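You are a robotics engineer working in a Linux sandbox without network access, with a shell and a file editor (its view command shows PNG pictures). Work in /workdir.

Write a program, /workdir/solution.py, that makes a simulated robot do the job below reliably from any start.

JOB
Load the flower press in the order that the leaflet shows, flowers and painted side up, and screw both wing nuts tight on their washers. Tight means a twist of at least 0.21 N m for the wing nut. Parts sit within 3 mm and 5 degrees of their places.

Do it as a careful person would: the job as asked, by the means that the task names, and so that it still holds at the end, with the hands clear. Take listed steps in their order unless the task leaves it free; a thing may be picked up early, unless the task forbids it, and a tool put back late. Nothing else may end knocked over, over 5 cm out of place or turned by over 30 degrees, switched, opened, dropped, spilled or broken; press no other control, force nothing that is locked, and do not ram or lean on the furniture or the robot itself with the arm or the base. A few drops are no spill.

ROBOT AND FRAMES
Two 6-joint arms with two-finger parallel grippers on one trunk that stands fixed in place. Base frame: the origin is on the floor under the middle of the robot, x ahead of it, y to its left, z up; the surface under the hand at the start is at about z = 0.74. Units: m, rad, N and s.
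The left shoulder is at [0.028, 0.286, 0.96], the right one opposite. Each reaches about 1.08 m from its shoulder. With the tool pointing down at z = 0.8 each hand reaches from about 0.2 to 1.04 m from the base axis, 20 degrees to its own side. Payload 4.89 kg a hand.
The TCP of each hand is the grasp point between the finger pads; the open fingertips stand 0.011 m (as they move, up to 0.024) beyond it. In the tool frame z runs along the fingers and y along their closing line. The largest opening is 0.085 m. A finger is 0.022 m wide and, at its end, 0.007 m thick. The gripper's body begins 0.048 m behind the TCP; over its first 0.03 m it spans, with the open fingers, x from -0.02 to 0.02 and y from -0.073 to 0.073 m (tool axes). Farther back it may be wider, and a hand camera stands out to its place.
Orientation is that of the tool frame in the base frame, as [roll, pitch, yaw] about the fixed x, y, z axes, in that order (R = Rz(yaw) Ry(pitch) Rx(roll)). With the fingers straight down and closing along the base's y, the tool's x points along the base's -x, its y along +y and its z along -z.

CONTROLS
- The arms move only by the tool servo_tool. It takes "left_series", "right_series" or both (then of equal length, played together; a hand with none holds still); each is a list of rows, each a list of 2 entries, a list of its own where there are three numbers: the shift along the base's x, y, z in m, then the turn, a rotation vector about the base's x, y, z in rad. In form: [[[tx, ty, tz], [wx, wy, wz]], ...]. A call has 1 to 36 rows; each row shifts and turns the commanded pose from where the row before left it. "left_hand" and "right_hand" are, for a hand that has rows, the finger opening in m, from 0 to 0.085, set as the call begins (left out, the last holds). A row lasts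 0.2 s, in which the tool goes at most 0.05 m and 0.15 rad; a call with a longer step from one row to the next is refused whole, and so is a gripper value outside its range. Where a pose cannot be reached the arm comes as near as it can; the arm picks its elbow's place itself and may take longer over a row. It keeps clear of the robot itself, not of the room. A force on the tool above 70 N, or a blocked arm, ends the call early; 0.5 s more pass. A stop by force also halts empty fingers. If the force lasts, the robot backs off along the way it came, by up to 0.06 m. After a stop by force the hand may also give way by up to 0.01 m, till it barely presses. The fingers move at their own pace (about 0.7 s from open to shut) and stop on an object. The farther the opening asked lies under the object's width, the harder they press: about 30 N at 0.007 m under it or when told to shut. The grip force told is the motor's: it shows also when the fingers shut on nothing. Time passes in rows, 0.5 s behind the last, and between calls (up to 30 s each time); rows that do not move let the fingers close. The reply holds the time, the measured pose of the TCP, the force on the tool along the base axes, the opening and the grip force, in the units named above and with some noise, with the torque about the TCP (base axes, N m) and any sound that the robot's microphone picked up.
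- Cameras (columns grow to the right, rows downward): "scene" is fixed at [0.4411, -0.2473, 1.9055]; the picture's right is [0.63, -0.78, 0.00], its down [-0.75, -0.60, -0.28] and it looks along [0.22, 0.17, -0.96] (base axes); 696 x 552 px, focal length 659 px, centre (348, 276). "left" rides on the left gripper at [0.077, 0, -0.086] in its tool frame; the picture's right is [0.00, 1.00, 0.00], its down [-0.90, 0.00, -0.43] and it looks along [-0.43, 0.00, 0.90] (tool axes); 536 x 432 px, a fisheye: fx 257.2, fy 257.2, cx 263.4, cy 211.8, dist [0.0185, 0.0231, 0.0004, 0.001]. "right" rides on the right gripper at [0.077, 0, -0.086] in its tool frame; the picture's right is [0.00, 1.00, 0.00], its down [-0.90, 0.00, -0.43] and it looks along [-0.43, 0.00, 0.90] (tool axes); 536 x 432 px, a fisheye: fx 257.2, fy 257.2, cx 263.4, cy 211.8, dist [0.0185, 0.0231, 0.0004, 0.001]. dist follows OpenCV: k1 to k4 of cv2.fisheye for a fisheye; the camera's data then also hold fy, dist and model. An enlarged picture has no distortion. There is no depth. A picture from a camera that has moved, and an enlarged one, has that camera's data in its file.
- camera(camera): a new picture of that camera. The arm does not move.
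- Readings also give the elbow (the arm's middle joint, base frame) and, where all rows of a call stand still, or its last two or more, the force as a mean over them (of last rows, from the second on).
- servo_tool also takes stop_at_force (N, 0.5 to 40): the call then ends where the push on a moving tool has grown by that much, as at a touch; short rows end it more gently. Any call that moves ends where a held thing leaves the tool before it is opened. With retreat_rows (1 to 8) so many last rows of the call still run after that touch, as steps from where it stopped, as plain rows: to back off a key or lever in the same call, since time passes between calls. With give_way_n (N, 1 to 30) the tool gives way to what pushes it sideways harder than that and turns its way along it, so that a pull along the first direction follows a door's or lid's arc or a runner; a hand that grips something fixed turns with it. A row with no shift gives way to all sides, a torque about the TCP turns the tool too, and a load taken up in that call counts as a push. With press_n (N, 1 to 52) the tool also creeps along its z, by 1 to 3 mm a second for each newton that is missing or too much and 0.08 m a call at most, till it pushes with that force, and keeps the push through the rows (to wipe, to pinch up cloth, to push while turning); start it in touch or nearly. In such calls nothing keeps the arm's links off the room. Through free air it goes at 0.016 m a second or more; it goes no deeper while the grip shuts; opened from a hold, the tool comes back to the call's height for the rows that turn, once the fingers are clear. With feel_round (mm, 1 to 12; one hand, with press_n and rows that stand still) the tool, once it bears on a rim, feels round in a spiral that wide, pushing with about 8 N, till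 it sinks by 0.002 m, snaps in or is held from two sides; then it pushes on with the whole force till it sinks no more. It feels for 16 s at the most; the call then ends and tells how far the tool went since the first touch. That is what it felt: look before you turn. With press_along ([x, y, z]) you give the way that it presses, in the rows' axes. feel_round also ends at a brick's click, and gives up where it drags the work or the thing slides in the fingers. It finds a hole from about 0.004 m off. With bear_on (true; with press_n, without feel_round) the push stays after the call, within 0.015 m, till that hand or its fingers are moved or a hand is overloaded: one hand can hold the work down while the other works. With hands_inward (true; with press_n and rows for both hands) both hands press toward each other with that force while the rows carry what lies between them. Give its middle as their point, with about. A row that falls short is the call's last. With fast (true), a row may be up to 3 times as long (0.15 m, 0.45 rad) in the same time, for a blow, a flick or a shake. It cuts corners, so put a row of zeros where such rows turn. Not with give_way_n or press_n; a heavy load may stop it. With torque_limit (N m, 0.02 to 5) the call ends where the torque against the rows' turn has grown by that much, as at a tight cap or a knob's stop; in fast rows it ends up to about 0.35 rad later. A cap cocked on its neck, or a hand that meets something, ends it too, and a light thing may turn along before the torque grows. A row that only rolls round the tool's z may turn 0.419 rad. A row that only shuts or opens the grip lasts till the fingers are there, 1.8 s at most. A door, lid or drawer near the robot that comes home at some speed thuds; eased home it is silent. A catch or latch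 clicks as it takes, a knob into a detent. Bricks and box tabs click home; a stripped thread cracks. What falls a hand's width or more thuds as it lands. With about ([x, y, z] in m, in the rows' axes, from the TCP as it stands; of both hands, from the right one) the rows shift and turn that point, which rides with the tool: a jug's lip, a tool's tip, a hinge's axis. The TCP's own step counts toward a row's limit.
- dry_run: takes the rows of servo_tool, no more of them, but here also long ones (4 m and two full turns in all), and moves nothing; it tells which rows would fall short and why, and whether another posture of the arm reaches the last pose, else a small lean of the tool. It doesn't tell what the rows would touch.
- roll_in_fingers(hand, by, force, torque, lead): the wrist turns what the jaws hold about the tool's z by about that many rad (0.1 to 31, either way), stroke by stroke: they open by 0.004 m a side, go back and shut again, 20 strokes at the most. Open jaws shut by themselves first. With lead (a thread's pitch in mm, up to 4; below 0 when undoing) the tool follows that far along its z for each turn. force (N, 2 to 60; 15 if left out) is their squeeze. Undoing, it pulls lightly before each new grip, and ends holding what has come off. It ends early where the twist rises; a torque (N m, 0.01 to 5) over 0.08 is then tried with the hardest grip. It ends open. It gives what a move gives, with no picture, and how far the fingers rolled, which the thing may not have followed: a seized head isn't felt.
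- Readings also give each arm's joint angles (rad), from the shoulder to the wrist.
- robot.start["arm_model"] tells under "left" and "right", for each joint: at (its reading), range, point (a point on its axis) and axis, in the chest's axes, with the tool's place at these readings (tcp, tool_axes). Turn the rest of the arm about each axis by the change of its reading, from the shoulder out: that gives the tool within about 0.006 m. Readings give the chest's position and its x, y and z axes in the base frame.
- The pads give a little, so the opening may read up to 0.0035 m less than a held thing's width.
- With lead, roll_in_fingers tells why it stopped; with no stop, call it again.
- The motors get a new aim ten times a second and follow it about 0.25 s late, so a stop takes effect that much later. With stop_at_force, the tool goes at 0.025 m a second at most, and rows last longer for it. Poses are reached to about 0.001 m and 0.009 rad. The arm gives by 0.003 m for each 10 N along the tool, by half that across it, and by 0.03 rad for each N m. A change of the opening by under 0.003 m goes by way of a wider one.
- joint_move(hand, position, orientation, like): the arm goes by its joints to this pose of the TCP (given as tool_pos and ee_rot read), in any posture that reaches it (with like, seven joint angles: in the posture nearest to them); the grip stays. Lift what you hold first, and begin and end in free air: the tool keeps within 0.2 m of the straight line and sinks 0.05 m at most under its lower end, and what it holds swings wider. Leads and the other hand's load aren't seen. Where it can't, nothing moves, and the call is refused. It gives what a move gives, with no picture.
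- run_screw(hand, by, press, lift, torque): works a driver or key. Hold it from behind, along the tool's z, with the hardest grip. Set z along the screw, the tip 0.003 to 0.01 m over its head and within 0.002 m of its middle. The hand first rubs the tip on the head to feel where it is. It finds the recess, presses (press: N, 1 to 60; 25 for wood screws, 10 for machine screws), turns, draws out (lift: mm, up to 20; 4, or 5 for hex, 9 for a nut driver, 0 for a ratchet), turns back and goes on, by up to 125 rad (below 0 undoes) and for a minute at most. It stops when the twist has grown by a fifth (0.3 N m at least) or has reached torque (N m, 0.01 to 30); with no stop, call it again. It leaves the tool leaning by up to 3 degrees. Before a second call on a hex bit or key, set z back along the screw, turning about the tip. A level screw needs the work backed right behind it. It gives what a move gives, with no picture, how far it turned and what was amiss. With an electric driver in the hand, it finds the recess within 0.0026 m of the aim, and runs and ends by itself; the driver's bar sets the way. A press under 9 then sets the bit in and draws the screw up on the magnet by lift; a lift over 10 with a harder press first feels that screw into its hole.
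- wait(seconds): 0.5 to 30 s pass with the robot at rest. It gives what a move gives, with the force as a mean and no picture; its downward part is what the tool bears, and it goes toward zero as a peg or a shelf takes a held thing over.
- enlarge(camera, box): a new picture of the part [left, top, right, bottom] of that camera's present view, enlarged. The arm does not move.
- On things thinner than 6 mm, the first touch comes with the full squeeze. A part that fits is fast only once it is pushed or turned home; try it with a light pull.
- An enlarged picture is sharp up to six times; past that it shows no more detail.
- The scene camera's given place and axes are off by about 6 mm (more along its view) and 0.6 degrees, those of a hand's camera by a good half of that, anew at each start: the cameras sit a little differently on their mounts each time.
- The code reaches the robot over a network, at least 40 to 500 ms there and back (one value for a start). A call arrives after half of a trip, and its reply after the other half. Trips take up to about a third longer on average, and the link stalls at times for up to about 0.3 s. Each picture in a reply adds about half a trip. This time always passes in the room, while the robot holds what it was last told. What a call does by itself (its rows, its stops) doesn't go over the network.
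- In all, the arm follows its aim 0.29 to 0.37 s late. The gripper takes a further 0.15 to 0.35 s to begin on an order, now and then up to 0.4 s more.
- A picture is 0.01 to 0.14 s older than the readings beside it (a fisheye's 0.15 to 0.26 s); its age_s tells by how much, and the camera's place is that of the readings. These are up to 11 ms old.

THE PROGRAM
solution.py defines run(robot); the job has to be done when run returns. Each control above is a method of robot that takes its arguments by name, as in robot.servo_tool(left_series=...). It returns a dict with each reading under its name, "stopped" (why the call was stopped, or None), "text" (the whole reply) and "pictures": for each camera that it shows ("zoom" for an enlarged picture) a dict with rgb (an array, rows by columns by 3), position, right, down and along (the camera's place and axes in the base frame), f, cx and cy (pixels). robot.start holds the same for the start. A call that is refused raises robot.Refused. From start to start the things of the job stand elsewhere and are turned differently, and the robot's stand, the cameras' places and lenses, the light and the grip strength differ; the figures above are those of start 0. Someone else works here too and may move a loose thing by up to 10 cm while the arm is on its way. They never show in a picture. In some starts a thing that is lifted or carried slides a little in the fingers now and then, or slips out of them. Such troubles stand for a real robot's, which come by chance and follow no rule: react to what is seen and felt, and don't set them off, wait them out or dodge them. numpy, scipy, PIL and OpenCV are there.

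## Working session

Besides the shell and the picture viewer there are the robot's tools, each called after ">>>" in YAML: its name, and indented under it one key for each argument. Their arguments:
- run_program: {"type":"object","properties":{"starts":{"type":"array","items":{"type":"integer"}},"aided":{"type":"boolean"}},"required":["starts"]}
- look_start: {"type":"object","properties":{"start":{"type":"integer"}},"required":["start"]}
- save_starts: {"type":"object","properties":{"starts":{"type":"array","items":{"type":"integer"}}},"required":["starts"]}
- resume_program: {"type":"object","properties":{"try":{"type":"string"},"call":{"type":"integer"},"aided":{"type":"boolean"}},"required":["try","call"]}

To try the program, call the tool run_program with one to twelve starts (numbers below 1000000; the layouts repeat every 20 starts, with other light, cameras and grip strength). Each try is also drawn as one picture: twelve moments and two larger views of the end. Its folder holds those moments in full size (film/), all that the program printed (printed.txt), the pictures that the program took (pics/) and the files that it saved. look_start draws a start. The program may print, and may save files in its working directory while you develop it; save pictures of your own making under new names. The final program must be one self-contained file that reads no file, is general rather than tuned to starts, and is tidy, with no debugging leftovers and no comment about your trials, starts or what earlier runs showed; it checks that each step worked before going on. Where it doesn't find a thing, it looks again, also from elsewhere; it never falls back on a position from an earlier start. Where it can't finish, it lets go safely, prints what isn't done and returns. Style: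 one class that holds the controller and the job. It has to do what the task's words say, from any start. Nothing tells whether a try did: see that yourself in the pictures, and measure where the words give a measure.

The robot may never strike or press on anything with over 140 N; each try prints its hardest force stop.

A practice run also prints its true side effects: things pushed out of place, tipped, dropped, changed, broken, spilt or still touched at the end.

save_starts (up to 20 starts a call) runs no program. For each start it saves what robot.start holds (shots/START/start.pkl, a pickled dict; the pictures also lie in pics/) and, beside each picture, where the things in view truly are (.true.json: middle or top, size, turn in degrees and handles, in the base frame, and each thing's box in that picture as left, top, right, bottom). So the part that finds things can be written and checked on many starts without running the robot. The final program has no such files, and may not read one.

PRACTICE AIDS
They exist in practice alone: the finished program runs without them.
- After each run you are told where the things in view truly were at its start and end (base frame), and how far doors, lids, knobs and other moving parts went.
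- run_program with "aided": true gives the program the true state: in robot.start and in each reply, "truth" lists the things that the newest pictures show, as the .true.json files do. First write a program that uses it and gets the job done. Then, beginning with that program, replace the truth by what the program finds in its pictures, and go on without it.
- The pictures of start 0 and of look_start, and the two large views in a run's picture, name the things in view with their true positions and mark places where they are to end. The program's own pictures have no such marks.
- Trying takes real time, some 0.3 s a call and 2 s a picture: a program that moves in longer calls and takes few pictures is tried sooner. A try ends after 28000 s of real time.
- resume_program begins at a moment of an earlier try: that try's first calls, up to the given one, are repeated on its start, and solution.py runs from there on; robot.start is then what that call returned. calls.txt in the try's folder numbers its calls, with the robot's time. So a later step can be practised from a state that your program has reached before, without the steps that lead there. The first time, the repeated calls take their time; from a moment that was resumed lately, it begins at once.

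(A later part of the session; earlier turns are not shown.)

```bash
cd /workdir; sed -n 1,520p dev/main.py
```

```text
"""Load the flower press in the leaflet's order and screw both wing nuts tight."""
import time
from collections import namedtuple
from itertools import islice, product

import cv2
import numpy as np
from scipy.spatial.transform import Rotation

# Steps 2 to 9 of the leaflet, from the bottom up; washers and wing nuts follow.
LAYERS = ("spacer", "flower blotter", "pink blotter", "spacer",
          "flower blotter", "pink blotter", "spacer", "top board")

# The kit's measures (m). A thing's pose is that of its top face, a nut's that of its hub's top.
TABLE_Z = 0.74
BASE_SIZE = (0.190, 0.090)
BASE_Z = TABLE_Z + 0.016
BASE_BEVEL = 0.0006
BOLT_X = 0.070
BOLT_LENGTH = 0.0445
BOLT_TIP_RADIUS = 0.002
SHEET_SIZE = (0.168, 0.054)
SHEET_HOLE_RADIUS = 0.00375
WASHER_RADIUS = 0.00895
HUB_RADIUS = 0.00646
BORE_RADIUS = 0.00336
WING_WIDTH = 0.0028
WING_CORNERS = ((0.0155, 0.001), (0.0161, 0.00725), (0.0138, 0.00935), (0.0103, 0.0094))
THICKNESS = {"spacer": 0.004, "flower blotter": 0.002, "pink blotter": 0.002, "top board": 0.009,
             "washer": 0.0016, "wing nut": 0.008}
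TRAY_REST_Z = TABLE_Z + 0.0215

WOOD_EDGE = np.array([1.0, 0.0, -1.0])

# Screwing: the twist aimed at (N m), the push that keeps the base from turning along (N), the headings
# between which the wrist strokes, and the openings of the slot that the fingers make for the wings.
TWIST = 0.30
HOLD_DOWN = 22
STROKE_START, STROKE_END = 1.65, -1.65
SLOT_OPEN, SLOT_SHUT = 0.011, 0.0045

SIDE = {"left": 1, "right": -1}
REACH = 0.895
FAR_SIDE = 0.46
TRAVEL_Z = 0.845
ARM_GIVE = 0.0003
STILL = [[0.0, 0.0, 0.0], [0.0, 0.0, 0.0]]
FINGERS_DOWN = np.diag([-1.0, 1, -1, 1])
FIXED = 1e-6
ALL_YAWS = np.radians(np.arange(-90, 90, 3))

Edges = namedtuple("Edges", "points part pixels across found")


class Setback(Exception):
    """A step did not go as it should and has to be started afresh."""


# ---------------------------------------------------------------- geometry

def frame(position=(0, 0, 0), yaw=0.0):
    return nudge(np.r_[position, 0, 0, yaw])


def nudge(step):
    """The pose given by a shift and a rotation vector."""
    pose = np.eye(4)
    pose[:3, :3] = cv2.Rodrigues(np.array(step[3:6], float))[0]
    pose[:3, 3] = step[:3]
    return pose


def tipping(roll=0.0, pitch=0.0):
    return nudge((0, 0, 0, roll, pitch, 0))


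def tool_frame(position, yaw=0.0):
    """Fingers down, closing across the heading yaw, the camera behind them."""
    return frame(position, yaw) @ FINGERS_DOWN


def eye_over(point, tool_z, yaw=0.0):
    """The tool pose at that height that puts the camera straight over a point."""
    return tool_frame((point[0] + 0.077 * np.cos(yaw), point[1] + 0.077 * np.sin(yaw), tool_z), yaw)


def step_between(start, end):
    """Shift and rotation vector, in base axes, that lead from one pose to another."""
    turn = Rotation.from_matrix(end[:3, :3] @ start[:3, :3].T).as_rotvec()
    return np.r_[end[:3, 3] - start[:3, 3], turn]


def shifted(pose, shift):
    return frame(shift) @ pose


def at_height(pose, z):
    return shifted(pose, (0, 0, z - pose[2, 3]))


def apply(pose, points):
    return np.asarray(points) @ pose[:3, :3].T + pose[:3, 3]


def inverse(pose):
    return np.linalg.inv(pose)


def distance(one, other):
    return np.linalg.norm(one[:3, 3] - other[:3, 3])


def yaw_of(pose):
    return np.arctan2(pose[1, 0], pose[0, 0])


def heading_of(tool):
    return yaw_of(-tool)


def tilt_of(pose):
    return np.arccos(min(1.0, abs(pose[2, 2])))


def facing(pose, yaw):
    """A symmetric thing's pose, turned half round if it then points nearer to yaw."""
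    return pose if np.cos(yaw_of(pose) - yaw) >= 0 else pose @ frame(yaw=np.pi)


def fingertip(opening):
    """How far the fingertips stand beyond the TCP."""
    return np.interp(opening, [0.018, 0.032, 0.054, 0.068, 0.085], [0.0243, 0.0232, 0.0201, 0.0166, 0.011])


def rows_through(poses, pace):
    """Rows that lead from pose to pose in straight lines, by at most pace (m) each."""
    rows = []
    for start, end in zip(poses, poses[1:]):
        step = step_between(start, end)
        count = int(np.ceil(max(1, np.linalg.norm(step[:3]) / pace, np.linalg.norm(step[3:]) / 0.14)))
        rows += [(step / count).reshape(2, 3).tolist()] * count
    return rows


def rising_row(rise):
    return [[[0.0, 0.0, float(rise)], [0.0, 0.0, 0.0]]]


def rolling_rows(angle, pace):
    count = int(np.ceil(max(1, abs(angle) / pace)))
    return [[[0.0, 0.0, 0.0], [0.0, 0.0, float(angle / count)]]] * count


# ---------------------------------------------------------------- pictures

def project(view, points, camera=None):
    """Pixels at which a view shows points of the base frame."""
    camera = view["camera"] if camera is None else camera
    x, y, z = np.moveaxis((np.asarray(points) - camera[:3, 3]) @ camera[:3, :3], -1, 0)
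    if view["dist"] is None:
        scale = 1 / np.maximum(z, 1e-6)
    else:
        radius = np.hypot(x, y)
        angle = np.arctan2(radius, z)
        scale = angle * np.polyval(np.r_[view["dist"][::-1], 1], angle ** 2) / np.maximum(radius, 1e-12)
    return np.stack([x * scale, y * scale], -1) * view["focal"] + view["centre"]


def sample(image, pixels):
    pixels = np.asarray(pixels, np.float32)
    return cv2.remap(image, pixels[..., 0], pixels[..., 1], cv2.INTER_LINEAR)


def covered(view, pose, size=SHEET_SIZE):
    """The view with one more rectangle that hides what lies behind it."""
    return dict(view, covers=view["covers"] + [(pose, size)])


def in_sight(view, points, margin=3):
    """Which points lie in the picture, behind neither the gripper nor a cover."""
    pixels = project(view, points)
    height, width = view["image"].shape[:2]
    clear = np.all((pixels > margin) & (pixels < np.array([width, height]) - 1 - margin), -1)
    if view["dist"] is not None:
        clear &= np.linalg.norm(pixels - view["centre"], axis=-1) < 0.535 * width
    to_tool = inverse(view["tool"])
    eye = apply(to_tool, view["camera"][:3, 3])
    ray = apply(to_tool, points) - eye
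    spare = 0.55 / view["focal"][0]
    for x in (0.011 + spare, 0.0, -0.011 - spare):
        share = (x - eye[0]) / np.minimum(ray[..., 0], -1e-9)
        y, z = np.abs(eye[1] + share * ray[..., 1]), eye[2] + share * ray[..., 2]
        finger = (z < fingertip(view["opening"]) + spare) & (y > view["opening"] / 2 - spare) & (y < 0.08)
        clear &= ~((share < 1) & (finger | (z < -0.052)))
    for pose, size in view["covers"]:
        eye = apply(inverse(pose), view["camera"][:3, 3])
        ray = apply(inverse(pose), points) - eye
        hit = eye[:2] - ray[..., :2] * (eye[2] / np.minimum(ray[..., 2:], -1e-9))
        clear &= np.any(np.abs(hit) > np.array(size) / 2 + 0.0008, -1)
    return clear


def tones(rgb):
    """Lightness, redness and yellowness of each pixel; the grey table has none of the last two."""
    logs = np.log(rgb + 6)
    return logs.mean(-1), logs[..., 0] - logs[..., 1], logs[..., 1] - logs[..., 2]


def grey_gains(rgb):
    """The gains that make a picture's table a mid grey."""
    rgb = rgb.astype(np.float32)
    light, red, yellow = tones(rgb)
    grey = (np.abs(red) < 0.15) & (np.abs(yellow) < 0.15) & (light > 4.3)
    height, width = grey.shape
    part = np.s_[:height * 3 // 5, width // 5:-width // 5]
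    return (145 / np.median(rgb[part][grey[part]], axis=0)).astype(np.float32)


def exposure(rgb):
    """How much brighter than usual the grey in a picture is."""
    light, red, yellow = tones(rgb[::3, ::3])
    grey = (np.abs(red) < 0.1) & (np.abs(yellow) < 0.1) & (light > 4.4)
    return np.exp(np.median(light[grey])) / 156 if grey.mean() > 0.1 else 1.0


def likeness(rgb, kind):
    """How much each pixel looks like the top of that kind of thing, from 0 to 1."""
    light, red, yellow = tones(rgb)
    if kind == "spacer":
        return np.exp(-(red - 0.31) ** 2 / (2 * 0.07 ** 2) - (yellow - 0.36) ** 2 / (2 * 0.13 ** 2))
    if kind == "pink blotter":
        return np.clip((red - 0.08) / 0.08, 0, 1) * np.clip((0.05 - yellow) / 0.08, 0, 1) * (yellow > -0.35)
    if kind == "base":
        return np.clip((red - 0.1) / 0.1, 0, 1) * np.clip((yellow - 0.08) / 0.1, 0, 1)
    if kind == "top board":
        return np.clip(-7.4 * red - 0.4, 0, 1) * (yellow > 0.05)
    if kind == "wing nut":
        return np.clip((yellow - 0.6 * np.maximum(red, 0.2) - 0.2) / 0.3, 0, 1) * (red > -0.05) * (light > 3.3)
    grey = np.exp(-(red ** 2 + yellow ** 2) / (2 * 0.1 ** 2))
    if kind == "flower blotter":
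        petal = ((yellow < -0.25) | (yellow > 0.8)) & (light > 4)
        return np.maximum(grey * np.clip((light - 4.9) / 0.35, 0, 1), petal)
    return grey


def find_rectangles(view, kind, size, near, radius, yaws, pixel, least):
    """Level rectangles round near that stand out in their kind's colour, the clearest first.

    Of the base only the margin counts that the stack leaves free, and it has the table round it.
    """
    def box_sum(layers, size):
        box = tuple(2 * round(side / pixel / 2 - 0.5) + 1 for side in size)
        return cv2.boxFilter(layers, -1, box, normalize=False), np.prod(box)

    half = round((radius + 0.6 * size[0] + 0.01) / pixel)
    steps = np.arange(-half, half + 1) * pixel
    places = np.stack(np.broadcast_arrays(steps[None, :], steps[:, None], 0.0), -1) + near
    rgb = sample(view["image"], project(view, places))
    seen = in_sight(view, places) & (rgb.max(-1) > 30)
    inside = likeness(rgb, kind)
    around = 1 - likeness(rgb, "table") if kind == "base" else inside
    layers = np.dstack([inside * seen, seen, around * seen]).astype(np.float32)
    best, best_yaw = np.zeros(seen.shape, np.float32), np.zeros(seen.shape)
    for yaw in yaws:
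        turn = cv2.getRotationMatrix2D((half, half), np.degrees(yaw), 1)
        turned = cv2.warpAffine(layers, turn, seen.shape)
        inner, inner_area = box_sum(turned, size)
        ring, ring_area = box_sum(turned, np.add(size, 0.016))
        ring, ring_area = ring - inner, ring_area - inner_area
        if kind == "base":
            stack, stack_area = box_sum(turned, SHEET_SIZE)
            inner, inner_area = inner - stack, inner_area - stack_area
        contrast = (inner[..., 0] / np.maximum(inner[..., 1], 0.8 * inner_area)
                    - ring[..., 2] / np.maximum(ring[..., 1], 1)) * (ring[..., 1] > 0.5 * ring_area)
        contrast = cv2.warpAffine(contrast.astype(np.float32), turn, seen.shape,
                                  flags=cv2.INTER_LINEAR | cv2.WARP_INVERSE_MAP)
        best_yaw[contrast > best] = yaw
        best = np.maximum(best, contrast)
    best[(np.linalg.norm(places - near, axis=-1) > radius) | (places[..., 0] > 0.86)] = 0
    while best.max() > least:
        _, peak, _, (column, row) = cv2.minMaxLoc(best)
        pose = frame(places[row, column], best_yaw[row, column])
        yield pose, peak
        best[np.all(np.abs(apply(inverse(pose), places)[..., :2]) < np.add(size, 0.01) * 0.7, -1)] = 0


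# ---------------------------------------------------------------- outlines
# An outline is a list of parts for a given eye; a part holds points with their
# outward and lengthwise directions.

def rectangle_sides(size, z=0.0):
    sides = []
    for sign in (-1, 1):
        sides.append([(x, sign * size[1] / 2, z, 0, sign, 0, 1, 0, 0)
                      for x in np.linspace(-1, 1, 41) * (size[0] / 2 - 0.006)])
        sides.append([(sign * size[0] / 2, y, z, sign, 0, 0, 0, 1, 0)
                      for y in np.linspace(-1, 1, 21) * (size[1] / 2 - 0.006)])
    return [np.reshape(side, (-1, 3, 3)) for side in sides]


def circle(radius, count, centre=(0, 0, 0), hole=False):
    angle = (np.arange(count) + 0.5) * 2 * np.pi / count
    out = np.c_[np.cos(angle), np.sin(angle), 0 * angle]
    return np.stack([centre + radius * out, -out if hole else out, np.cross([0, 0, 1], out)], 1)


def faces(part, eye):
    """Where the wall under an edge is turned to the eye."""
    return np.sum((eye - part[:, 0]) * part[:, 1], -1) > 0


def base_outline(eye):
    return [side[~faces(side, eye)] for side in rectangle_sides(np.array(BASE_SIZE) - BASE_BEVEL, -BASE_BEVEL)]


def sheet_outline(kind):
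    """Sides and holes. A blotter's wall has the colour of its top, so there the lower edge shows."""
    def outline(eye):
        parts = rectangle_sides(SHEET_SIZE) + [circle(SHEET_HOLE_RADIUS, 16, (x, 0, 0), hole=True)
                                               for x in (-BOLT_X, BOLT_X)]
        for part in parts:
            part[faces(part, eye), 0, 2] = -THICKNESS[kind] * ("blotter" in kind)
        return parts
    return outline


def bolt_outline(eye):
    return np.split(circle(BOLT_TIP_RADIUS, 32), 4)


def washer_outline(eye):
    parts = []
    for top in (circle(WASHER_RADIUS, 64), circle(BORE_RADIUS, 32, hole=True)):
        top[faces(top, eye), 0, 2] = -THICKNESS["washer"]
        parts += [top[top[:, 0, 0] < 0], top[top[:, 0, 0] > 0]]
    return parts


def nut_outline(eye):
    """From above: the hub's rim to both sides of the wings, the bore and the wings' flanks."""
    rim = circle(HUB_RADIUS, 48)
    flanks = [(end * x, side * WING_WIDTH / 2, 0.007, 0, side, 0, 1, 0, 0)
              for end, side, x in product((-1, 1), (-1, 1), np.linspace(0.009, 0.0145, 5))]
    return [rim[rim[:, 0, 1] > 0.0025], rim[rim[:, 0, 1] < -0.0025],
            circle(BORE_RADIUS, 24, hole=True), np.reshape(flanks, (-1, 3, 3))]


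def held_nut_outline(eye):
    """What shows between shut fingers: the corners of both wings and the hub's foot."""
    def corners(end, chosen):
        return np.reshape([(end * x, y, z, end, 0, 0, 0, 1, 0)
                           for x, z in chosen for y in (-0.0005, 0, 0.0005)], (-1, 3, 3))
    foot = circle(HUB_RADIUS, 64, (0, 0, -THICKNESS["wing nut"]))
    return [corners(-1, WING_CORNERS[:3]), corners(1, WING_CORNERS[2:]),
            foot[(foot[:, 0, 0] < -0.003) & (np.abs(foot[:, 0, 1]) > 0.0022)]]


# ---------------------------------------------------------------- edge fitting

def find_edges(view, outline, pose, reach, falling=None):
    """Look across an outline for the picture's edges, reach pixels to either side.

    With falling, only edges count where that mix of colours drops outward.
    Returns None if too little of the outline is in sight.
    """
    parts = outline(apply(inverse(pose), view["camera"][:3, 3]))
    edge, part = np.concatenate(parts), np.repeat(np.arange(len(parts)), [len(part) for part in parts])
    shown = in_sight(view, apply(pose, edge[:, 0]), reach + 3)
    edge, part = edge[shown], part[shown]
    if len(edge) < 12:
        return None
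    pixels = project(view, apply(pose, edge[:, 0]))
    outward, along = (project(view, apply(pose, edge[:, 0] + 1e-4 * edge[:, k])) - pixels for k in (1, 2))
    along /= np.linalg.norm(along, axis=1, keepdims=True)
    across = along[:, ::-1] * [1, -1]
    across *= np.where(np.sum(across * outward, 1, keepdims=True) < 0, -1, 1)
    steps = np.arange(-reach - 1.5, reach + 1.6, 0.5)
    lines = pixels[:, None] + across[:, None] * steps[:, None]
    profile = sum(sample(view["smooth"], lines + k * along[:, None]) for k in (-1.2, 0, 1.2)) / 3
    slope, steps = profile[:, 4:] - profile[:, :-4], steps[3:-3]
    strength = np.linalg.norm(slope, axis=2) if falling is None else np.maximum(-slope @ falling, 0)
    before, here, after = strength[:, :-2], strength[:, 1:-1], strength[:, 2:]
    merit = np.sqrt(here) * (here >= before) * (here > after) * np.exp(-0.5 * (steps / reach) ** 2)
    pick = np.arange(len(edge)), np.argmax(merit, 1)
    bend = np.minimum(before[pick] - 2 * here[pick] + after[pick], -1e-6)
    offset = steps[pick[1]] + 0.25 * (before[pick] - after[pick]) / bend
    return Edges(edge[:, 0], part, pixels + across * offset[:, None], across, (merit[pick] > 0) & (here[pick] > 6))


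def edge_misses(view, edges, pose, camera=None):
    """How many pixels the outline at a pose lies beside each edge that was found."""
    beside = project(view, apply(pose, edges.points), camera) - edges.pixels
    return np.sum(beside * edges.across, 1)[edges.found]


def robust_solve(misses, spread, scale, start=0.0):
    """The step that makes misses small, outliers aside, each part kept to about its spread."""
    spread = np.asarray(spread, float)
    step = start / spread
    for _ in range(5):
        miss = misses(step * spread)
        slopes = np.stack([(misses((step + 1e-3 * unit) * spread) - miss) / 1e-3
                           for unit in np.eye(len(step))], 1)
        weighted = slopes.T / (scale ** 2 + miss ** 2)
        step -= np.linalg.solve(weighted @ slopes + np.eye(len(step)), weighted @ miss + step)
    return step * spread


def fit_outline(view, outline, start, spread, reaches, falling=None, parts=3):
    """Move a pose till its outline lies on the picture's edges.

    Returns the pose and its support: the mean share that lies on edges, over the parts in sight,
    of which there should be at least so many.
    """
    pose, step = start, np.zeros(6)
    for reach in reaches:
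        edges = find_edges(view, outline, pose, reach, falling)
        if edges is None or edges.found.sum() < 12:
            return start, 0.0
        step = robust_solve(lambda step: edge_misses(view, edges, start @ nudge(step)), spread, reach / 5, step)
        pose = start @ nudge(step)
    on_edge = np.abs(edge_misses(view, edges, pose)) < (0.7 if view["dist"] is not None else 1.2)
    counts = np.bincount(edges.part)
    shares = np.bincount(edges.part[edges.found], on_edge, len(counts))[counts >= 6] / counts[counts >= 6]
    return pose, shares.sum() / max(len(shares), parts)


def best_fit(view, outline, starts, spread, reaches, parts=3):
    """The best supported of the fits from several starts; a later one has to be clearly better."""
    best = (starts[0], 0.0)
    for start in starts:
        fit = fit_outline(view, outline, start, spread, reaches, parts=parts)
        if fit[1] > best[1] + 0.06:
            best = fit
        if best[1] > 0.82:
            break
    return best


def tipped(view, pose):
    """Poses of a sheet that look much like this level one: lower or higher, and aslant."""
    ray = pose[:3, 3] - view["camera"][:3, 3]
    slants = product((0, -0.3, 0.3, -0.65, 0.65), (0, -0.12, 0.12, -0.28, 0.28), (0, -0.008, -0.018, 0.012, 0.025))
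    return [shifted(pose, ray * rise / ray[2]) @ tipping(roll, pitch) for roll, pitch, rise in slants]


def slid(pose, shifts, sinks, pitches):
    """Poses that a held thing may have slid to, the nearest first."""
    slides = sorted(product(shifts, sinks, pitches), key=lambda s: abs(s[0]) + abs(s[1]) + 0.03 * abs(s[2]))
    return [pose @ nudge((x, 0, -z, 0, pitch, 0)) for x, z, pitch in slides]


class FlowerPress:
    """The controller and the job. One hand works at a time while the other waits aside."""

    def __init__(self, robot):
        self.robot = robot
        self.state = robot.start
        self.hand = "left"
        self.mount = {hand: np.eye(4) for hand in SIDE}
        self.balance = {hand: grey_gains(robot.start["pictures"][hand]["rgb"]) for hand in SIDE}
        self.base = None
        self.stack = 0.0
        self.held = None
        self.source = None
        self.trail = None
        self.fumbles = 0

    def note(self, *words):
        pass

    # ------------------------------------------------------------ moving

    def reading(self, name):
        return self.state[f"{self.hand}_{name}"]

    def tool(self):
        pose = frame(self.reading("tool_pos"))
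        pose[:3, :3] = Rotation.from_euler("xyz", self.reading("ee_rot")).as_matrix()
        return pose

    def from_shoulder(self, pose, hand):
        """The level way from an arm's first axis to a pose."""
        axis = np.add(self.robot.start["arm_model"][hand]["point"][0], self.robot.start["chest position"])
        return pose[:2, 3] - axis[:2]

    def stretch(self, pose, hand):
        return np.linalg.norm(self.from_shoulder(pose, hand))

    def servo(self, rows, grip=None, **options):
        """Play rows; returns why they were stopped, or None."""
        if grip is not None:
            options[self.hand + "_hand"] = float(grip)
        for first in range(0, len(rows), 36):
            self.state = self.robot.servo_tool(**{self.hand + "_series": rows[first:first + 36]}, **options)
            if self.state["stopped"]:
                self.note("stopped:", self.state["stopped"][:90], self.reading("tool_pos"))
                break
        if self.held is not None and "left the tool" in (self.state["stopped"] or ""):
            self.lose_hold()
        return self.state["stopped"]

    def move(self, *poses, pace=0.04, grip=None):
        """Go through free air in straight lines."""
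        stopped = self.servo(rows_through([self.tool(), *poses], pace) + [STILL], grip)
        if stopped or distance(self.tool(), poses[-1]) > 0.012:
            raise Setback(stopped or "a pose is out of reach")

    def travel(self, pose, grip=None):
        """Go to a pose by way of a height at which nothing stands in the way."""
        if self.tool()[2, 3] < TRAVEL_Z - 0.008:
            self.move(at_height(self.tool(), TRAVEL_Z), pace=0.025)
        here, high = self.tool(), at_height(pose, max(TRAVEL_Z, pose[2, 3]))
        route = [high, pose] if pose[2, 3] < TRAVEL_Z else [pose]
        if abs(heading_of(here) - heading_of(pose)) > 2.5:
            route.insert(0, tool_frame((here[:3, 3] + high[:3, 3]) / 2, (heading_of(here) + heading_of(pose)) / 2))
        self.move(*route, grip=grip)

    def carry(self, place):
        """Lift the held thing, gently at first, and take it to a place, with the fingertips above the bolts."""
```

```bash
cd /workdir; sed -n 520,830p dev/main.py
```

```text
        """Lift the held thing, gently at first, and take it to a place, with the fingertips above the bolts."""
        thing, goal = self.tool() @ self.held, place @ inverse(self.held)
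        clear = BASE_Z + BOLT_LENGTH + fingertip(self.reading("width")) + 0.005 + 0.04 * tilt_of(goal)
        place = shifted(place, (0, 0, max(0, clear - goal[2, 3])))
        free = at_height(thing, np.clip(place[2, 3], thing[2, 3], thing[2, 3] + 0.012))
        high = at_height(thing, max(thing[2, 3], place[2, 3] + 0.06 * tilt_of(thing)))
        half = frame((high[:3, 3] + place[:3, 3]) / 2, (yaw_of(high) + yaw_of(place)) / 2)
        route = [pose @ inverse(self.held) for pose in (thing, free, high, half, place)]
        if self.servo(rows_through(route[:2], 0.006) + rows_through(route[1:], 0.04) + [STILL]):
            raise Setback(self.state["stopped"])

    def advance(self, pose, pace, force):
        """Go straight to a pose or to a touch; returns how far above the pose the tool stays."""
        self.servo(rows_through([self.tool(), pose], pace), stop_at_force=force)
        return self.tool()[2, 3] - pose[2, 3]

    def lower(self, z, pace, force):
        return self.advance(at_height(self.tool(), z), pace, force)

    def settle(self, pose, within, lever=0.0):
        """Correct the aim till the measured tool stands at the pose; lever is the held thing's half length."""
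        for attempt in range(8):
            miss = step_between(self.tool(), pose)
            off = np.linalg.norm(miss[:2]) + lever * abs(miss[5])
            arrived = off < within * (1 + attempt / 6) and abs(miss[2]) < 0.0015
            if arrived or np.linalg.norm(self.reading("wrist_force")) > 4:
                break
            share = 1.0 if np.linalg.norm(miss[:3]) > 0.003 else 0.8
            if self.servo(rows_through([np.eye(4), nudge(share * miss)], 0.02)):
                raise Setback(self.state["stopped"])
        self.note("settled", attempt, np.round(miss * 1000, 1))

    def grip(self, opening):
        self.servo([STILL], opening)

    def park(self):
        self.travel(tool_frame((0.46, SIDE[self.hand] * 0.44, 1.0)))

    def use(self, hand):
        if hand != self.hand:
            self.park()
            self.hand = hand

    # ------------------------------------------------------------ looking

    def as_view(self, picture):
        given = np.eye(4)
        given[:3] = np.c_[picture["right"], picture["down"], picture["along"], picture["position"]]
        image = picture["rgb"].astype(np.float32) * self.balance[self.hand]
        fisheye = picture.get("model") == "fisheye"
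        if fisheye:
            image /= exposure(image)
        return {"image": image, "smooth": cv2.GaussianBlur(image, (0, 0), 0.7),
                "given": given, "camera": given @ self.mount[self.hand],
                "focal": np.array([picture["f"], picture.get("fy", picture["f"])]),
                "centre": np.array([picture["cx"], picture["cy"]]) - 0.5,
                "dist": np.array(picture["dist"]) if fisheye else None,
                "tool": self.tool(), "opening": self.reading("width"), "covers": []}

    def look(self):
        time.sleep(0.2)
        self.state = {**self.state, **self.robot.camera(camera=self.hand)}
        return self.as_view(self.state["pictures"][self.hand])

    def look_from(self, pose):
        """A view from a pose, or from as near to it as the arm reaches; an empty hand opens wide."""
        way = self.from_shoulder(pose, self.hand)
        beyond = max(0, np.linalg.norm(way) - REACH + 0.3 * (pose[2, 3] - TRAVEL_Z))
        self.travel(shifted(pose, np.r_[-beyond * way / np.linalg.norm(way), 0]), 0.085 if self.held is None else None)
        return self.look()

    def look_closely(self, view, point, half=45):
        """An enlarged picture of a point that the view shows."""
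        height, width = view["image"].shape[:2]
        x, y = np.clip(project(view, point), half, [width - half, height - half]).astype(int).tolist()
        reply = self.robot.enlarge(camera=self.hand, box=[x - half, y - half, x + half, y + half])
        return self.as_view(reply["pictures"]["zoom"])

    # ------------------------------------------------------------ the base

    def top(self, above=0.0):
        """The pose of the stack's top face, or of a place above it."""
        return self.base @ frame((0, 0, self.stack + above))

    def bolt(self, end):
        return self.base @ frame((end * BOLT_X, 0, BOLT_LENGTH))

    def fit_base(self, view, pose, sides, sink=FIXED, reaches=(10, 6, 3, 2)):
        """The base's pose near a guess, or None unless so many of its sides show there."""
        view = covered(view, pose @ frame((0, 0, self.stack)))
        pose, support = fit_outline(view, base_outline, pose, [0.004, 0.004, sink, FIXED, FIXED, 0.04],
                                    reaches, WOOD_EDGE, sides)
        self.note("base", np.round(pose[:3, 3], 4), round(yaw_of(pose), 4), "support", round(support, 2), sides)
        return pose if support > 0.7 else None

    def spot_base(self, view, rough, sides):
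        """The base's pose within a few centimetres of a rough one, or None."""
        yaws = yaw_of(rough) + np.radians(np.arange(-6, 7, 2))
        for pose, _ in find_rectangles(view, "base", BASE_SIZE, rough[:3, 3], 0.03, yaws, 0.002, 0.3):
            return self.fit_base(view, pose, sides, 0.005)
        return None

    def look_over(self, base, x):
        """A view from straight above a point of the base's middle line, the base across the picture."""
        heading = yaw_of(facing(base @ frame(yaw=np.pi / 2), 0.6 * SIDE[self.hand]))
        return self.look_from(eye_over(apply(base, (x, 0, 0)), TRAVEL_Z + 0.005, heading))

    def search_base(self):
        """Look over the table for the base and make sure of both its ends from close by."""
        for x, y in ((0.63, 0.0), (0.47, 0.0), (0.72, 0.0), (0.62, 0.14), (0.62, -0.14), (0.45, 0.14), (0.45, -0.14)):
            view = self.look_from(eye_over((x, y), 1.0))
            found = find_rectangles(view, "base", BASE_SIZE, np.array([x, y, BASE_Z]), 0.28, ALL_YAWS, 0.002, 0.45)
            for pose, contrast in islice(found, 2):
                self.note("base contrast", round(contrast, 2))
                pose = facing(pose, 0.0 if self.base is None else yaw_of(self.base))
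                pose = self.spot_base(self.look_over(pose, -BOLT_X), pose, 3)
                if pose is not None and self.fit_base(self.look_over(pose, BOLT_X), pose, 3, 0.005) is not None:
                    self.base = at_height(pose, BASE_Z)
                    return
        raise Setback("the press base is not in sight")

    def calibrate(self, hand):
        """Find how a hand's camera sits on its mount, from views of the base from several sides."""
        self.use(hand)
        self.search_base()
        sightings = []
        for yaw, back, tool_z in ((1.45, 0.03, 0.85), (0.7, 0.05, 0.94), (0.0, 0.05, 0.87),
                                  (-0.7, 0.0, 0.93), (-1.45, 0.02, 0.85)):
            view = self.look_from(eye_over(self.base[:3, 3], tool_z, yaw * SIDE[hand]) @ frame((back, 0, 0)))
            pose = self.spot_base(view, self.base, 2)
            if pose is None:
                raise Setback("the press base has moved")
            sightings.append((view, find_edges(view, base_outline, pose, 2, WOOD_EDGE)))

        def misses(step):
            base = self.base @ frame(step[6:9], step[9])
            return np.concatenate([edge_misses(view, edges, base, view["given"] @ nudge(step))
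                                   for view, edges in sightings])

        spread = [0.005] * 3 + [0.007] * 3 + [0.01, 0.01, 0.00005, 0.05]
        step = np.zeros(len(spread))
        for scale in (10, 2, 0.5, 0.3):
            step = robust_solve(misses, spread, scale, step)
        self.note("calibration", self.hand, np.round(step * 1000, 2), "median miss", np.median(np.abs(misses(step))), np.mean(np.abs(misses(step)) < 0.6))
        if np.mean(np.abs(misses(step)) < 0.6) < 0.85:
            raise Setback("the views of the press base do not agree")
        self.mount[hand] = nudge(step)
        self.base = self.base @ frame((step[6], step[7], 0), step[9])

    def inspect(self, x):
        """Measure the base from above a point of it, searching for it if it has moved; returns the view."""
        for _ in range(2):
            view = self.look_over(self.base, x)
            pose = self.fit_base(view, self.base, 3)
            if pose is not None:
                self.base = pose
                return view
            self.search_base()
        raise Setback("the press base cannot be measured")

    def measure_bolt(self, end):
        view = self.inspect(end * BOLT_X)
        rough = self.bolt(end)
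        starts = [shifted(rough, (x, y, 0)) for x, y in product((0, -0.0012, 0.0012), repeat=2)]
        tip, support = best_fit(self.look_closely(view, rough[:3, 3]), bolt_outline, starts,
                                [0.001, 0.001, FIXED, FIXED, FIXED, FIXED], (8, 5, 3), 4)
        self.note("bolt", np.round(tip[:3, 3], 4), np.round((tip - rough)[:3, 3] * 1000, 2), "support", round(support, 2))
        return (tip if support > 0.7 else rough)[:3, 3]

    # ------------------------------------------------------------ finding loose things

    def spot(self, view, kind, near, radius):
        """Rough poses of things of a kind round the point near, the likeliest first."""
        close = radius < 0.1
        if kind in LAYERS:
            size, yaws, pixel, least = SHEET_SIZE, ALL_YAWS, 0.002, 0.3 if close else 0.4
        elif kind == "washer":
            size, yaws, pixel, least = (0.013, 0.013), [0.0], 0.0005 if close else 0.001, 0.55
        else:
            size, yaws, pixel, least = (0.031, 0.007), ALL_YAWS[::2 if close else 5], 0.0005 if close else 0.001, 0.15
        found = list(islice(find_rectangles(view, kind, size, near, radius, yaws, pixel, 0.5 * least), 3))
        self.note(kind, [(np.round(p[:2, 3], 3).tolist(), round(yaw_of(p), 2), round(c, 2)) for p, c in found])
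        return [pose for pose, contrast in found if contrast > least]

    def find(self, kind, hands):
        """Look over the table, first where a part was lost; the hand that finds one stays in use."""
        level = TABLE_Z + 0.012 if kind == "wing nut" else TRAY_REST_Z + THICKNESS[kind]
        spots = [(hand, (x, SIDE[hand] * y), 1.0, 0.36)
                 for x, y in ((0.57, 0.30), (0.68, 0.26), (0.43, 0.24)) for hand in hands]
        trail, self.trail = self.trail, None
        if trail is not None:
            spots.insert(0, (self.hand, trail.mean(0), 0.98, 0.26))
        for hand, (x, y), tool_z, radius in spots:
            self.use(hand)
            found = self.spot(self.look_from(eye_over((x, y), tool_z)), kind, np.array([x + 0.03, y, level]), radius)
            if trail is not None:
                found.sort(key=lambda rough: np.linalg.norm(trail - rough[:2, 3], axis=1).min() > 0.04)
            for rough in found:
                if self.stretch(rough, hand) < REACH + 0.02 and not self.on_bolt(kind, rough):
                    thing = self.measure_sheet(kind, rough) if kind in LAYERS else self.measure_small(kind, rough)
                    if thing is not None:
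                        return thing
        raise Setback(f"no {kind} is in sight")

    def on_bolt(self, kind, pose):
        """Whether a washer or a nut, seen at a rough pose, may be one that is already fitted."""
        return kind not in LAYERS and any(np.linalg.norm((pose - self.bolt(end))[:2, 3]) < 0.03 for end in (-1, 1))

    def measure_sheet(self, kind, rough):
        """A sheet from straight above, level or aslant; None if it does not show there."""
        for _ in range(3):
            rough = facing(rough, 0.0)
            view = self.look_from(tool_frame(np.r_[rough[:2, 3], TRAVEL_Z], yaw_of(rough)))
            found = self.spot(view, kind, rough[:3, 3], 0.04)
            if not found:
                return None
            before, rough = rough, facing(found[0], yaw_of(rough))
            if distance(before, rough) < 0.015:
                break
        sheet, support = best_fit(view, sheet_outline(kind), tipped(view, rough),
                                  [0.004, 0.004, 0.008, 0.06, 0.05, 0.04], (7, 5, 3, 2), 5)
        self.note("sheet", np.round(sheet[:3, 3], 4), round(yaw_of(sheet), 3), "tilt", round(tilt_of(sheet), 3), "support", round(support, 2))
        if support < 0.72:
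            return None
        return sheet if tilt_of(sheet) > 0.06 else frame(sheet[:3, 3], yaw_of(sheet))

    def measure_small(self, kind, rough):
        """A washer or a wing nut from straight above, the hand clear of leaflet and wall; None if it does not show."""
        for _ in range(3):
            x, y = rough[:2, 3]
            heading = -1.5 * np.sign(y) if abs(y) > FAR_SIDE else 1.5 * SIDE[self.hand] * (x > 0.6)
            view = self.look_from(eye_over((x, y), TRAVEL_Z, heading))
            found = self.spot(view, kind, rough[:3, 3], 0.04)
            if not found:
                return None
            before, rough = rough, found[0]
            if distance(before, rough) < 0.012:
                break
        return self.fit_small(view, kind, rough)

    def fit_small(self, view, kind, rough):
        starts = [rough @ frame((x, y, 0)) for y, x in product((0, -0.0015, 0.0015), (0, -0.0015, 0.0015, -0.003, 0.003))]
        outline, turn = (washer_outline, FIXED) if kind == "washer" else (nut_outline, 0.1)
        pose, support = best_fit(self.look_closely(view, rough[:3, 3]), outline, starts,
                                 [0.003, 0.003, 0.01, FIXED, FIXED, turn], (14, 8, 4, 2), 4)
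        self.note("small", kind, np.round(pose[:3, 3], 4), round(yaw_of(pose), 3), "support", round(support, 2))
        return pose if support > 0.6 else None

    # ------------------------------------------------------------ holding

    def take(self, thing, width, opening, depth, least, along=0.0, lean=np.eye(4)):
        """Grip a thing across its width; returns False if the fingers cannot get down beside it.

        The fingertips go depth below its top face, or at least least where they meet something.
        """
        upright = frame(apply(thing, (along, 0, 0))) @ lean @ frame(yaw=yaw_of(thing))
        low, high = np.sort(apply(inverse(upright) @ thing, [(along, -width / 2, 0), (along, width / 2, 0)])[:, 2])
        grasp = upright @ tool_frame((0, 0, low + fingertip(width) - depth))
        above = grasp @ frame((0, 0, low - high - max(depth, 0.008) - 0.004))
        self.travel(above, grip=opening)
        self.settle(above, 0.0008, 0.04)
        short = self.advance(grasp, 0.003, 3) + fingertip(width) - fingertip(opening)
        self.note("take short", round(short, 4), "along", along, "lean", round(tilt_of(lean), 2))
        if depth - short < least:
            return False
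        self.source = self.tool()
        self.grip(max(width - 0.008, 0))
        self.held = inverse(self.source) @ thing
        self.held[1, 3] = 0
        self.note("grip", self.reading("width"), self.reading("grasp_force"), self.reading("wrist_force"), np.round(self.held[:3, 3] * 1000, 2))
        self.fumbles = 0 if self.grips(width) else self.fumbles + 1
        self.check_hold(width)
        return True

    def grips(self, width):
        return max(0.85 * width - 0.002, 0.0012) < self.reading("width") < width + 0.002 and self.reading("grasp_force") > 5

    def check_hold(self, width):
        if not self.grips(width):
            self.lose_hold()

    def lose_hold(self):
        self.held = None
        self.trail = np.linspace(self.source[:2, 3], self.tool()[:2, 3], 20)
        raise Setback("the part has slipped out of the fingers")

    def release(self, opening):
        self.held = None
        self.grip(opening)

    def let_go(self):
        """Put back what the fingers still hold, open them and lift the hand."""
        if self.held is not None:
            self.travel(shifted(self.source, (0, 0, 0.02)))
            self.settle(shifted(self.source, (0, 0, 0.016)), 0.0008)
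            self.lower(self.source[2, 3], 0.003, 3)
        self.release(min(self.reading("width") + 0.01, 0.085))
        self.move(at_height(self.tool(), max(TRAVEL_Z, self.tool()[2, 3])), pace=0.02)

    def measure_held(self, kind):
        """See how the thing sits in the fingers; returns the view."""
        view = self.look()
        before = view["tool"] @ self.held
        if kind in LAYERS:
            self.check_hold(SHEET_SIZE[1])
            starts = slid(before, (0, -0.006, 0.006, -0.012, 0.012), (0, 0.005), (0, -0.1, 0.1))
            roll = 0.005
            if tilt_of(self.held) > 0.05:
                starts, roll = starts[:1] + tipped(view, view["tool"] @ frame(self.held[:3, 3]) @ FINGERS_DOWN), 0.05
            pose, support = best_fit(view, sheet_outline(kind), starts,
                                     [0.003, 0.0005, 0.003, roll, 0.05, 0.005], (5, 3, 2), 4)
```

```bash
cd /workdir; sed -n 830,1113p dev/main.py
```

```text
                                     [0.003, 0.0005, 0.003, roll, 0.05, 0.005], (5, 3, 2), 4)
        else:
            width, outline = (2 * WASHER_RADIUS, washer_outline) if kind == "washer" else (WING_WIDTH, held_nut_outline)
            self.check_hold(width)
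            starts = slid(before, (0,), (0, -0.0015, 0.0015, 0.003, 0.0045, 0.006), (0,))
            pose, support = best_fit(self.look_closely(view, before[:3, 3]), outline, starts,
                                     [FIXED, 0.0003, 0.001, 0.005, FIXED, FIXED], (8, 5, 3), 2)
            pose = pose @ frame((0, -(inverse(before) @ pose)[1, 3], 0))
        self.note("held", np.round((inverse(view["tool"]) @ pose)[:3, 3] * 1000, 2), np.round(step_between(FINGERS_DOWN, inverse(view["tool"]) @ pose)[3:] * 1000), "support", round(support, 2))
        if support > (0.6 if kind in LAYERS else 0.4):
            self.held = inverse(view["tool"]) @ pose
        return view

    # ------------------------------------------------------------ the layers

    def lay_sheet(self, kind):
        self.pick_sheet(kind)
        self.thread_sheet(kind)
        self.lower(BASE_Z + self.stack + fingertip(SHEET_SIZE[1]) + 0.001, 0.005, 6)
        self.note("down", self.reading("tool_pos"), self.reading("wrist_force"))
        self.release(0.066)

    def pick_sheet(self, kind):
        """Grip a sheet by its middle or, if that is hemmed in, by an end, which may have to be pushed clear."""
        sheet = self.find(kind, sorted(SIDE, key=lambda hand: hand != self.hand))
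        most = min(0.6, (THICKNESS[kind] - 0.0008) / 0.007)
        for way in (-1, -1, 1, 1, 1):
            roll = np.clip(np.arcsin(sheet[2, 1]), -most, most)
            aslant = frame(yaw=yaw_of(sheet)) @ tipping(roll) @ frame(yaw=-yaw_of(sheet))
            grips = [(0, aslant), (0, np.eye(4)), (-0.079, np.eye(4)), (0.079, np.eye(4))]
            for along, lean in grips[self.fumbles % 4:]:
                if self.take(sheet, SHEET_SIZE[1], 0.06, THICKNESS[kind] + 0.009, 0.0003, along, lean):
                    return
            self.push_along(sheet, way)
            sheet = self.measure_sheet(kind, sheet)
            if sheet is None:
                break
        raise Setback(f"the fingers cannot get round the {kind}")

    def push_along(self, sheet, way):
        """Push a sheet a little way along its length, by the high corner of the other end."""
        corner = apply(sheet, (-way * (SHEET_SIZE[0] / 2 + 0.0135), np.sign(sheet[2, 1]) * 0.017, 0))
        start = tool_frame(corner + (0, 0, fingertip(0) - 0.0025), yaw_of(sheet))
        self.travel(shifted(start, (0, 0, 0.012)), 0.0)
        self.settle(shifted(start, (0, 0, 0.01)), 0.0008)
        short = self.advance(start, 0.003, 2)
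        self.advance(shifted(self.tool(), way * 0.022 * sheet[:3, 0]), 0.004, 4)
        self.note("pushed", way, round(short, 4), np.round((inverse(start) @ self.tool())[:3, 3], 4), self.reading("wrist_force"))
        self.move(shifted(self.tool(), -way * 0.002 * sheet[:3, 0] + (0, 0, 0.01)))

    def thread_sheet(self, kind):
        """Bring the held sheet's holes over both bolts and a little way down them."""
        def place(gap, x=0.0, y=0.0):
            return facing(self.base, 0.0) @ frame((x, y, BOLT_LENGTH + gap + THICKNESS[kind]))

        for _ in range(4):
            self.carry(place(0.012, 0.005, 0.012))
            view = self.measure_held(kind)
            base = self.fit_base(covered(view, view["tool"] @ self.held), self.base, 1, reaches=(6, 3, 2))
            if base is None:
                raise Setback("the press base has moved")
            self.base = base
            self.settle(place(0.007) @ inverse(self.held), 0.0008, BOLT_X)
            short = self.lower((place(-0.008) @ inverse(self.held))[2, 3], 0.003, 4)
            sheet = self.measure_held(kind)["tool"] @ self.held
            self.note("in: short", round(short, 4))
            if max(apply(sheet, [(-BOLT_X, 0, 0), (BOLT_X, 0, 0)])[:, 2]) < place(-0.003)[2, 3]:
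                return
        raise Setback(f"the {kind} does not go onto the bolts")

    def sheet_lies(self, kind, laid):
        """Whether a sheet of this kind now tops the stack; if so it is counted.

        A spacer hardly stands out from the bare base, so one that was laid there needs less proof.
        """
        view = self.inspect(-0.06)
        place = self.top(THICKNESS[kind])
        sheet, support = fit_outline(view, sheet_outline(kind), place, [0.002, 0.002, 0.003, 0.02, 0.02, 0.02], (5, 3, 2), parts=5)
        face = apply(place, [(x, y, 0) for x in np.linspace(-0.06, 0.06, 25) for y in (-0.022, -0.017, 0.017, 0.022)])
        colour = likeness(sample(view["image"], project(view, face)[None]), kind).mean()
        self.note("placed", np.round(step_between(np.eye(4), inverse(place) @ sheet) * 1000, 1), "support", round(support, 2), "colour", round(colour, 2))
        lies = colour > 0.25 and (laid or support > 0.45 and np.linalg.norm((sheet - place)[:2, 3]) < 0.003)
        self.stack += THICKNESS[kind] * lies
        return lies

    # ------------------------------------------------------------ washers and nuts

    def nearer_hands(self, end):
        return sorted(SIDE, key=lambda hand: self.stretch(self.bolt(end), hand))

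    def fetch_small(self, kind, end):
        """Find a washer or a nut, by the hand nearer to its bolt if it can; returns it and the bolt's tip."""
        thing = self.find(kind, self.nearer_hands(end))
        tip = self.measure_bolt(end)
        thing = self.measure_small(kind, thing)
        if thing is None:
            raise Setback(f"the {kind} is no longer where it was seen")
        return thing, tip

    def thread_small(self, kind, end, tip):
        """Bring the held washer or nut over a bolt's tip, feel for the hole and go down the bolt."""
        def place(gap):
            return frame(tip + (0, 0, gap + THICKNESS[kind]), yaw)

        yaw = np.clip(heading_of(self.tool()), -1.5, 1.5)
        for _ in range(4):
            self.carry(place(0.009))
            if not self.board_stays(self.measure_held(kind)):
                tip = self.measure_bolt(end)
                self.carry(place(0.009))
                self.measure_held(kind)
            self.settle(place(0.004) @ inverse(self.held), 0.0006)
            down = place(-0.0075) @ inverse(self.held)
            short = self.lower(down[2, 3], 0.003, 2.5)
            self.note("in: short", round(short, 4))
            if short > 0.0025:
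                self.servo([STILL], press_n=3, feel_round=3)
                short = self.tool()[2, 3] - down[2, 3]
                self.note("felt: short", round(short, 4), self.reading("wrist_force"), self.state["text"][:300].replace("\n", " | "))
            if short < 0.0025:
                return
            self.carry(place(0.009))
            tip = self.measure_bolt(end)
        raise Setback(f"the {kind} does not go onto the bolt")

    def board_stays(self, view):
        """Whether the top board shows where it was last measured."""
        board, support = fit_outline(view, lambda eye: rectangle_sides(SHEET_SIZE), self.top(),
                                     [0.002, 0.002, 0.0005, FIXED, FIXED, 0.02], (5, 3, 2), parts=2)
        self.note("board", np.round((board - self.top())[:3, 3] * 1000, 1), "support", round(support, 2))
        return support > 0.55 and distance(board, self.top()) < 0.003

    def lay_washer(self, end):
        washer, tip = self.fetch_small("washer", end)
        if not self.take(frame(washer[:3, 3]), 2 * WASHER_RADIUS, 0.026, 0.008, 0.0):
            raise Setback("the fingers cannot get round the washer")
        self.thread_small("washer", end, tip)
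        self.lower(BASE_Z + self.stack + fingertip(0.018) + 0.001, 0.003, 6)
        self.release(0.03)

    def washer_lies(self, end, laid):
        view = self.inspect(end * BOLT_X)
        washer = self.fit_small(view, "washer", self.top(THICKNESS["washer"]) @ frame((end * BOLT_X, 0, 0)))
        return washer is not None and np.linalg.norm((washer - self.bolt(end))[:2, 3]) < 0.003

    def start_nut(self, end):
        nut, tip = self.fetch_small("wing nut", end)
        nut = facing(nut, 0.9 * nut[1, 3])
        lean = tipping(0.22 * np.sign(nut[1, 3]) * (abs(nut[1, 3]) > FAR_SIDE))
        rise = 0.0015 + 0.005 * tilt_of(lean)
        if not any(self.take(nut, WING_WIDTH, 0.008, -rise, -0.0045, along, lean) for along in (0, -0.009, 0.009)):
            raise Setback("the fingers cannot get round the wing nut")
        self.held[:3, :3] = (tipping(-step_between(FINGERS_DOWN, self.held)[3]) @ self.held)[:3, :3]
        self.thread_small("wing nut", end, tip)
        self.release(0.02)

    def nut_on(self, end):
        """The nut that stands on a bolt, or None."""
        view = self.inspect(end * BOLT_X)
        for rough in self.spot(view, "wing nut", self.bolt(end)[:3, 3], 0.006):
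            nut = self.fit_small(view, "wing nut", rough)
            if nut is not None and np.linalg.norm((nut - self.bolt(end))[:2, 3]) < 0.003:
                return nut
        return None

    def nut_stands(self, end, laid):
        return self.nut_on(end) is not None

    # ------------------------------------------------------------ screwing

    # The nearly shut fingers make a slot for the wings, and their tips bear on the hub.

    def above_seat(self):
        """How far the fingertips stand above the hub of a nut that sits on its washer."""
        return self.tool()[2, 3] - fingertip(0) - self.top(THICKNESS["washer"] + THICKNESS["wing nut"])[2, 3]

    def leave_wings(self):
        """Rows that take back the push, let the fingers open and lift them off the wings."""
        ease = ARM_GIVE * max(self.reading("wrist_force")[2], 0)
        return rising_row(ease) + [STILL] * 3 + rising_row(0.013)

    def turn_back(self):
        """Set the slot over the wings again, half a turn back."""
        back = rolling_rows(np.pi + 0.15, 0.415)
        if self.servo(self.leave_wings() + back + rising_row(-0.011), SLOT_OPEN):
            raise Setback(self.state["stopped"])

    def twist(self):
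        """The torque with which the fingers bear on the nut, as a mean where it matters."""
        readings = [self.reading("wrist_torque")[2]]
        while len(readings) < 5 and np.mean(readings) > TWIST - 0.05:
            self.state = self.robot.wait(seconds=0.5)
            readings.append(self.reading("wrist_torque")[2])
        self.note("twist", readings, round(self.above_seat(), 4), round(heading_of(self.tool()), 2), self.reading("width"), self.reading("wrist_force"))
        return np.mean(readings)

    def screw_down(self, end):
        """Run a nut down in half turns and, once it resists, tighten it in small steps."""
        if self.stretch(self.bolt(end), self.hand) > REACH - 0.03:
            self.use(self.nearer_hands(end)[0])
        nut = self.nut_on(end)
        if nut is None:
            raise Setback("the wing nut does not stand on its bolt")
        slot = tool_frame(nut[:3, 3] + (0, 0, fingertip(0)), yaw_of(facing(nut, 0.1)))
        self.travel(shifted(slot, (0, 0, 0.016)), SLOT_OPEN)
        self.settle(shifted(slot, (0, 0, 0.014)), 0.0006)
        self.lower(slot[2, 3] - 0.002, 0.004, 2)
        height, twist = self.above_seat(), None
        self.note("height", round(height, 4), self.reading("wrist_force"))
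        for _ in range(60):
            if heading_of(self.tool()) < STROKE_END + 0.1:
                self.turn_back()
            if twist is None:
                near = height < 0.002
                stroke = rolling_rows(STROKE_END - heading_of(self.tool()), 0.2 if near else 0.415)
                if self.servo([STILL] + stroke, SLOT_SHUT, press_n=HOLD_DOWN if near else 5, torque_limit=0.15):
                    twist = 0.15
                height = self.above_seat()
                self.note("stroke", round(height, 4), self.reading("tool_pos"), round(heading_of(self.tool()), 2), self.reading("width"), self.reading("wrist_force"), self.reading("wrist_torque"))
            else:
                step = np.clip((TWIST - twist) / 0.5, 0.08, 0.25)
                self.servo([STILL] + rolling_rows(-step, 0.1) + [STILL], SLOT_SHUT, press_n=HOLD_DOWN, bear_on=True)
                twist, height = self.twist(), self.above_seat()
                if twist >= TWIST:
                    break
            if not -0.003 < height < 0.009:
                raise Setback("the fingers are not on the wing nut's hub")
        else:
            raise Setback("the wing nut does not get tight")
        self.servo(self.leave_wings(), SLOT_OPEN)
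        if height > 0.002:
            raise Setback("the wing nut binds above its washer")

    # ------------------------------------------------------------ the job

    def attempt(self, act, check, subject):
        """Do a step till its check shows that it worked; returns what stood in its way, or None."""
        trouble, acted = None, False
        for _ in range(7):
            try:
                if trouble is not None:
                    self.let_go()
                    if check(subject, acted):
                        return None
                acted = False
                act(subject)
                acted = True
                if check(subject, acted):
                    return None
                trouble, acted = "the part is not in its place", False
            except (Setback, self.robot.Refused) as setback:
                trouble = setback
            self.note("SETBACK", trouble)
        return trouble

    def steps(self):
        """Each step's name, what does it, what checks it and what it concerns."""
        for hand in ("right", "left"):
            yield f"finding the press with the {hand} hand", self.calibrate, lambda hand, done: done, hand
        for number, kind in enumerate(LAYERS, 1):
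            yield f"layer {number} ({kind})", self.lay_sheet, self.sheet_lies, kind
        for number, end in enumerate((1, -1), 1):
            yield f"washer {number}", self.lay_washer, self.washer_lies, end
        for number, end in enumerate((1, -1), 1):
            yield f"setting on wing nut {number}", self.start_nut, self.nut_stands, end
        for name, end in (("tightening wing nut 2", -1), ("tightening wing nut 1", 1), ("checking wing nut 2", -1)):
            yield name, self.screw_down, lambda end, done: done, end

    def do_job(self):
        steps = list(self.steps())
        for index, (name, *step) in enumerate(steps):
            self.note("STEP", name)
            trouble = self.attempt(*step)
            if trouble is not None:
                print(f"Stopped: {trouble}. Not done: " + ", ".join(name for name, *_ in steps[index:]))
                self.let_go()
                break
        else:
            print("The press is loaded and both wing nuts are tight.")
        self.park()


def run(robot):
    FlowerPress(robot).do_job()
```

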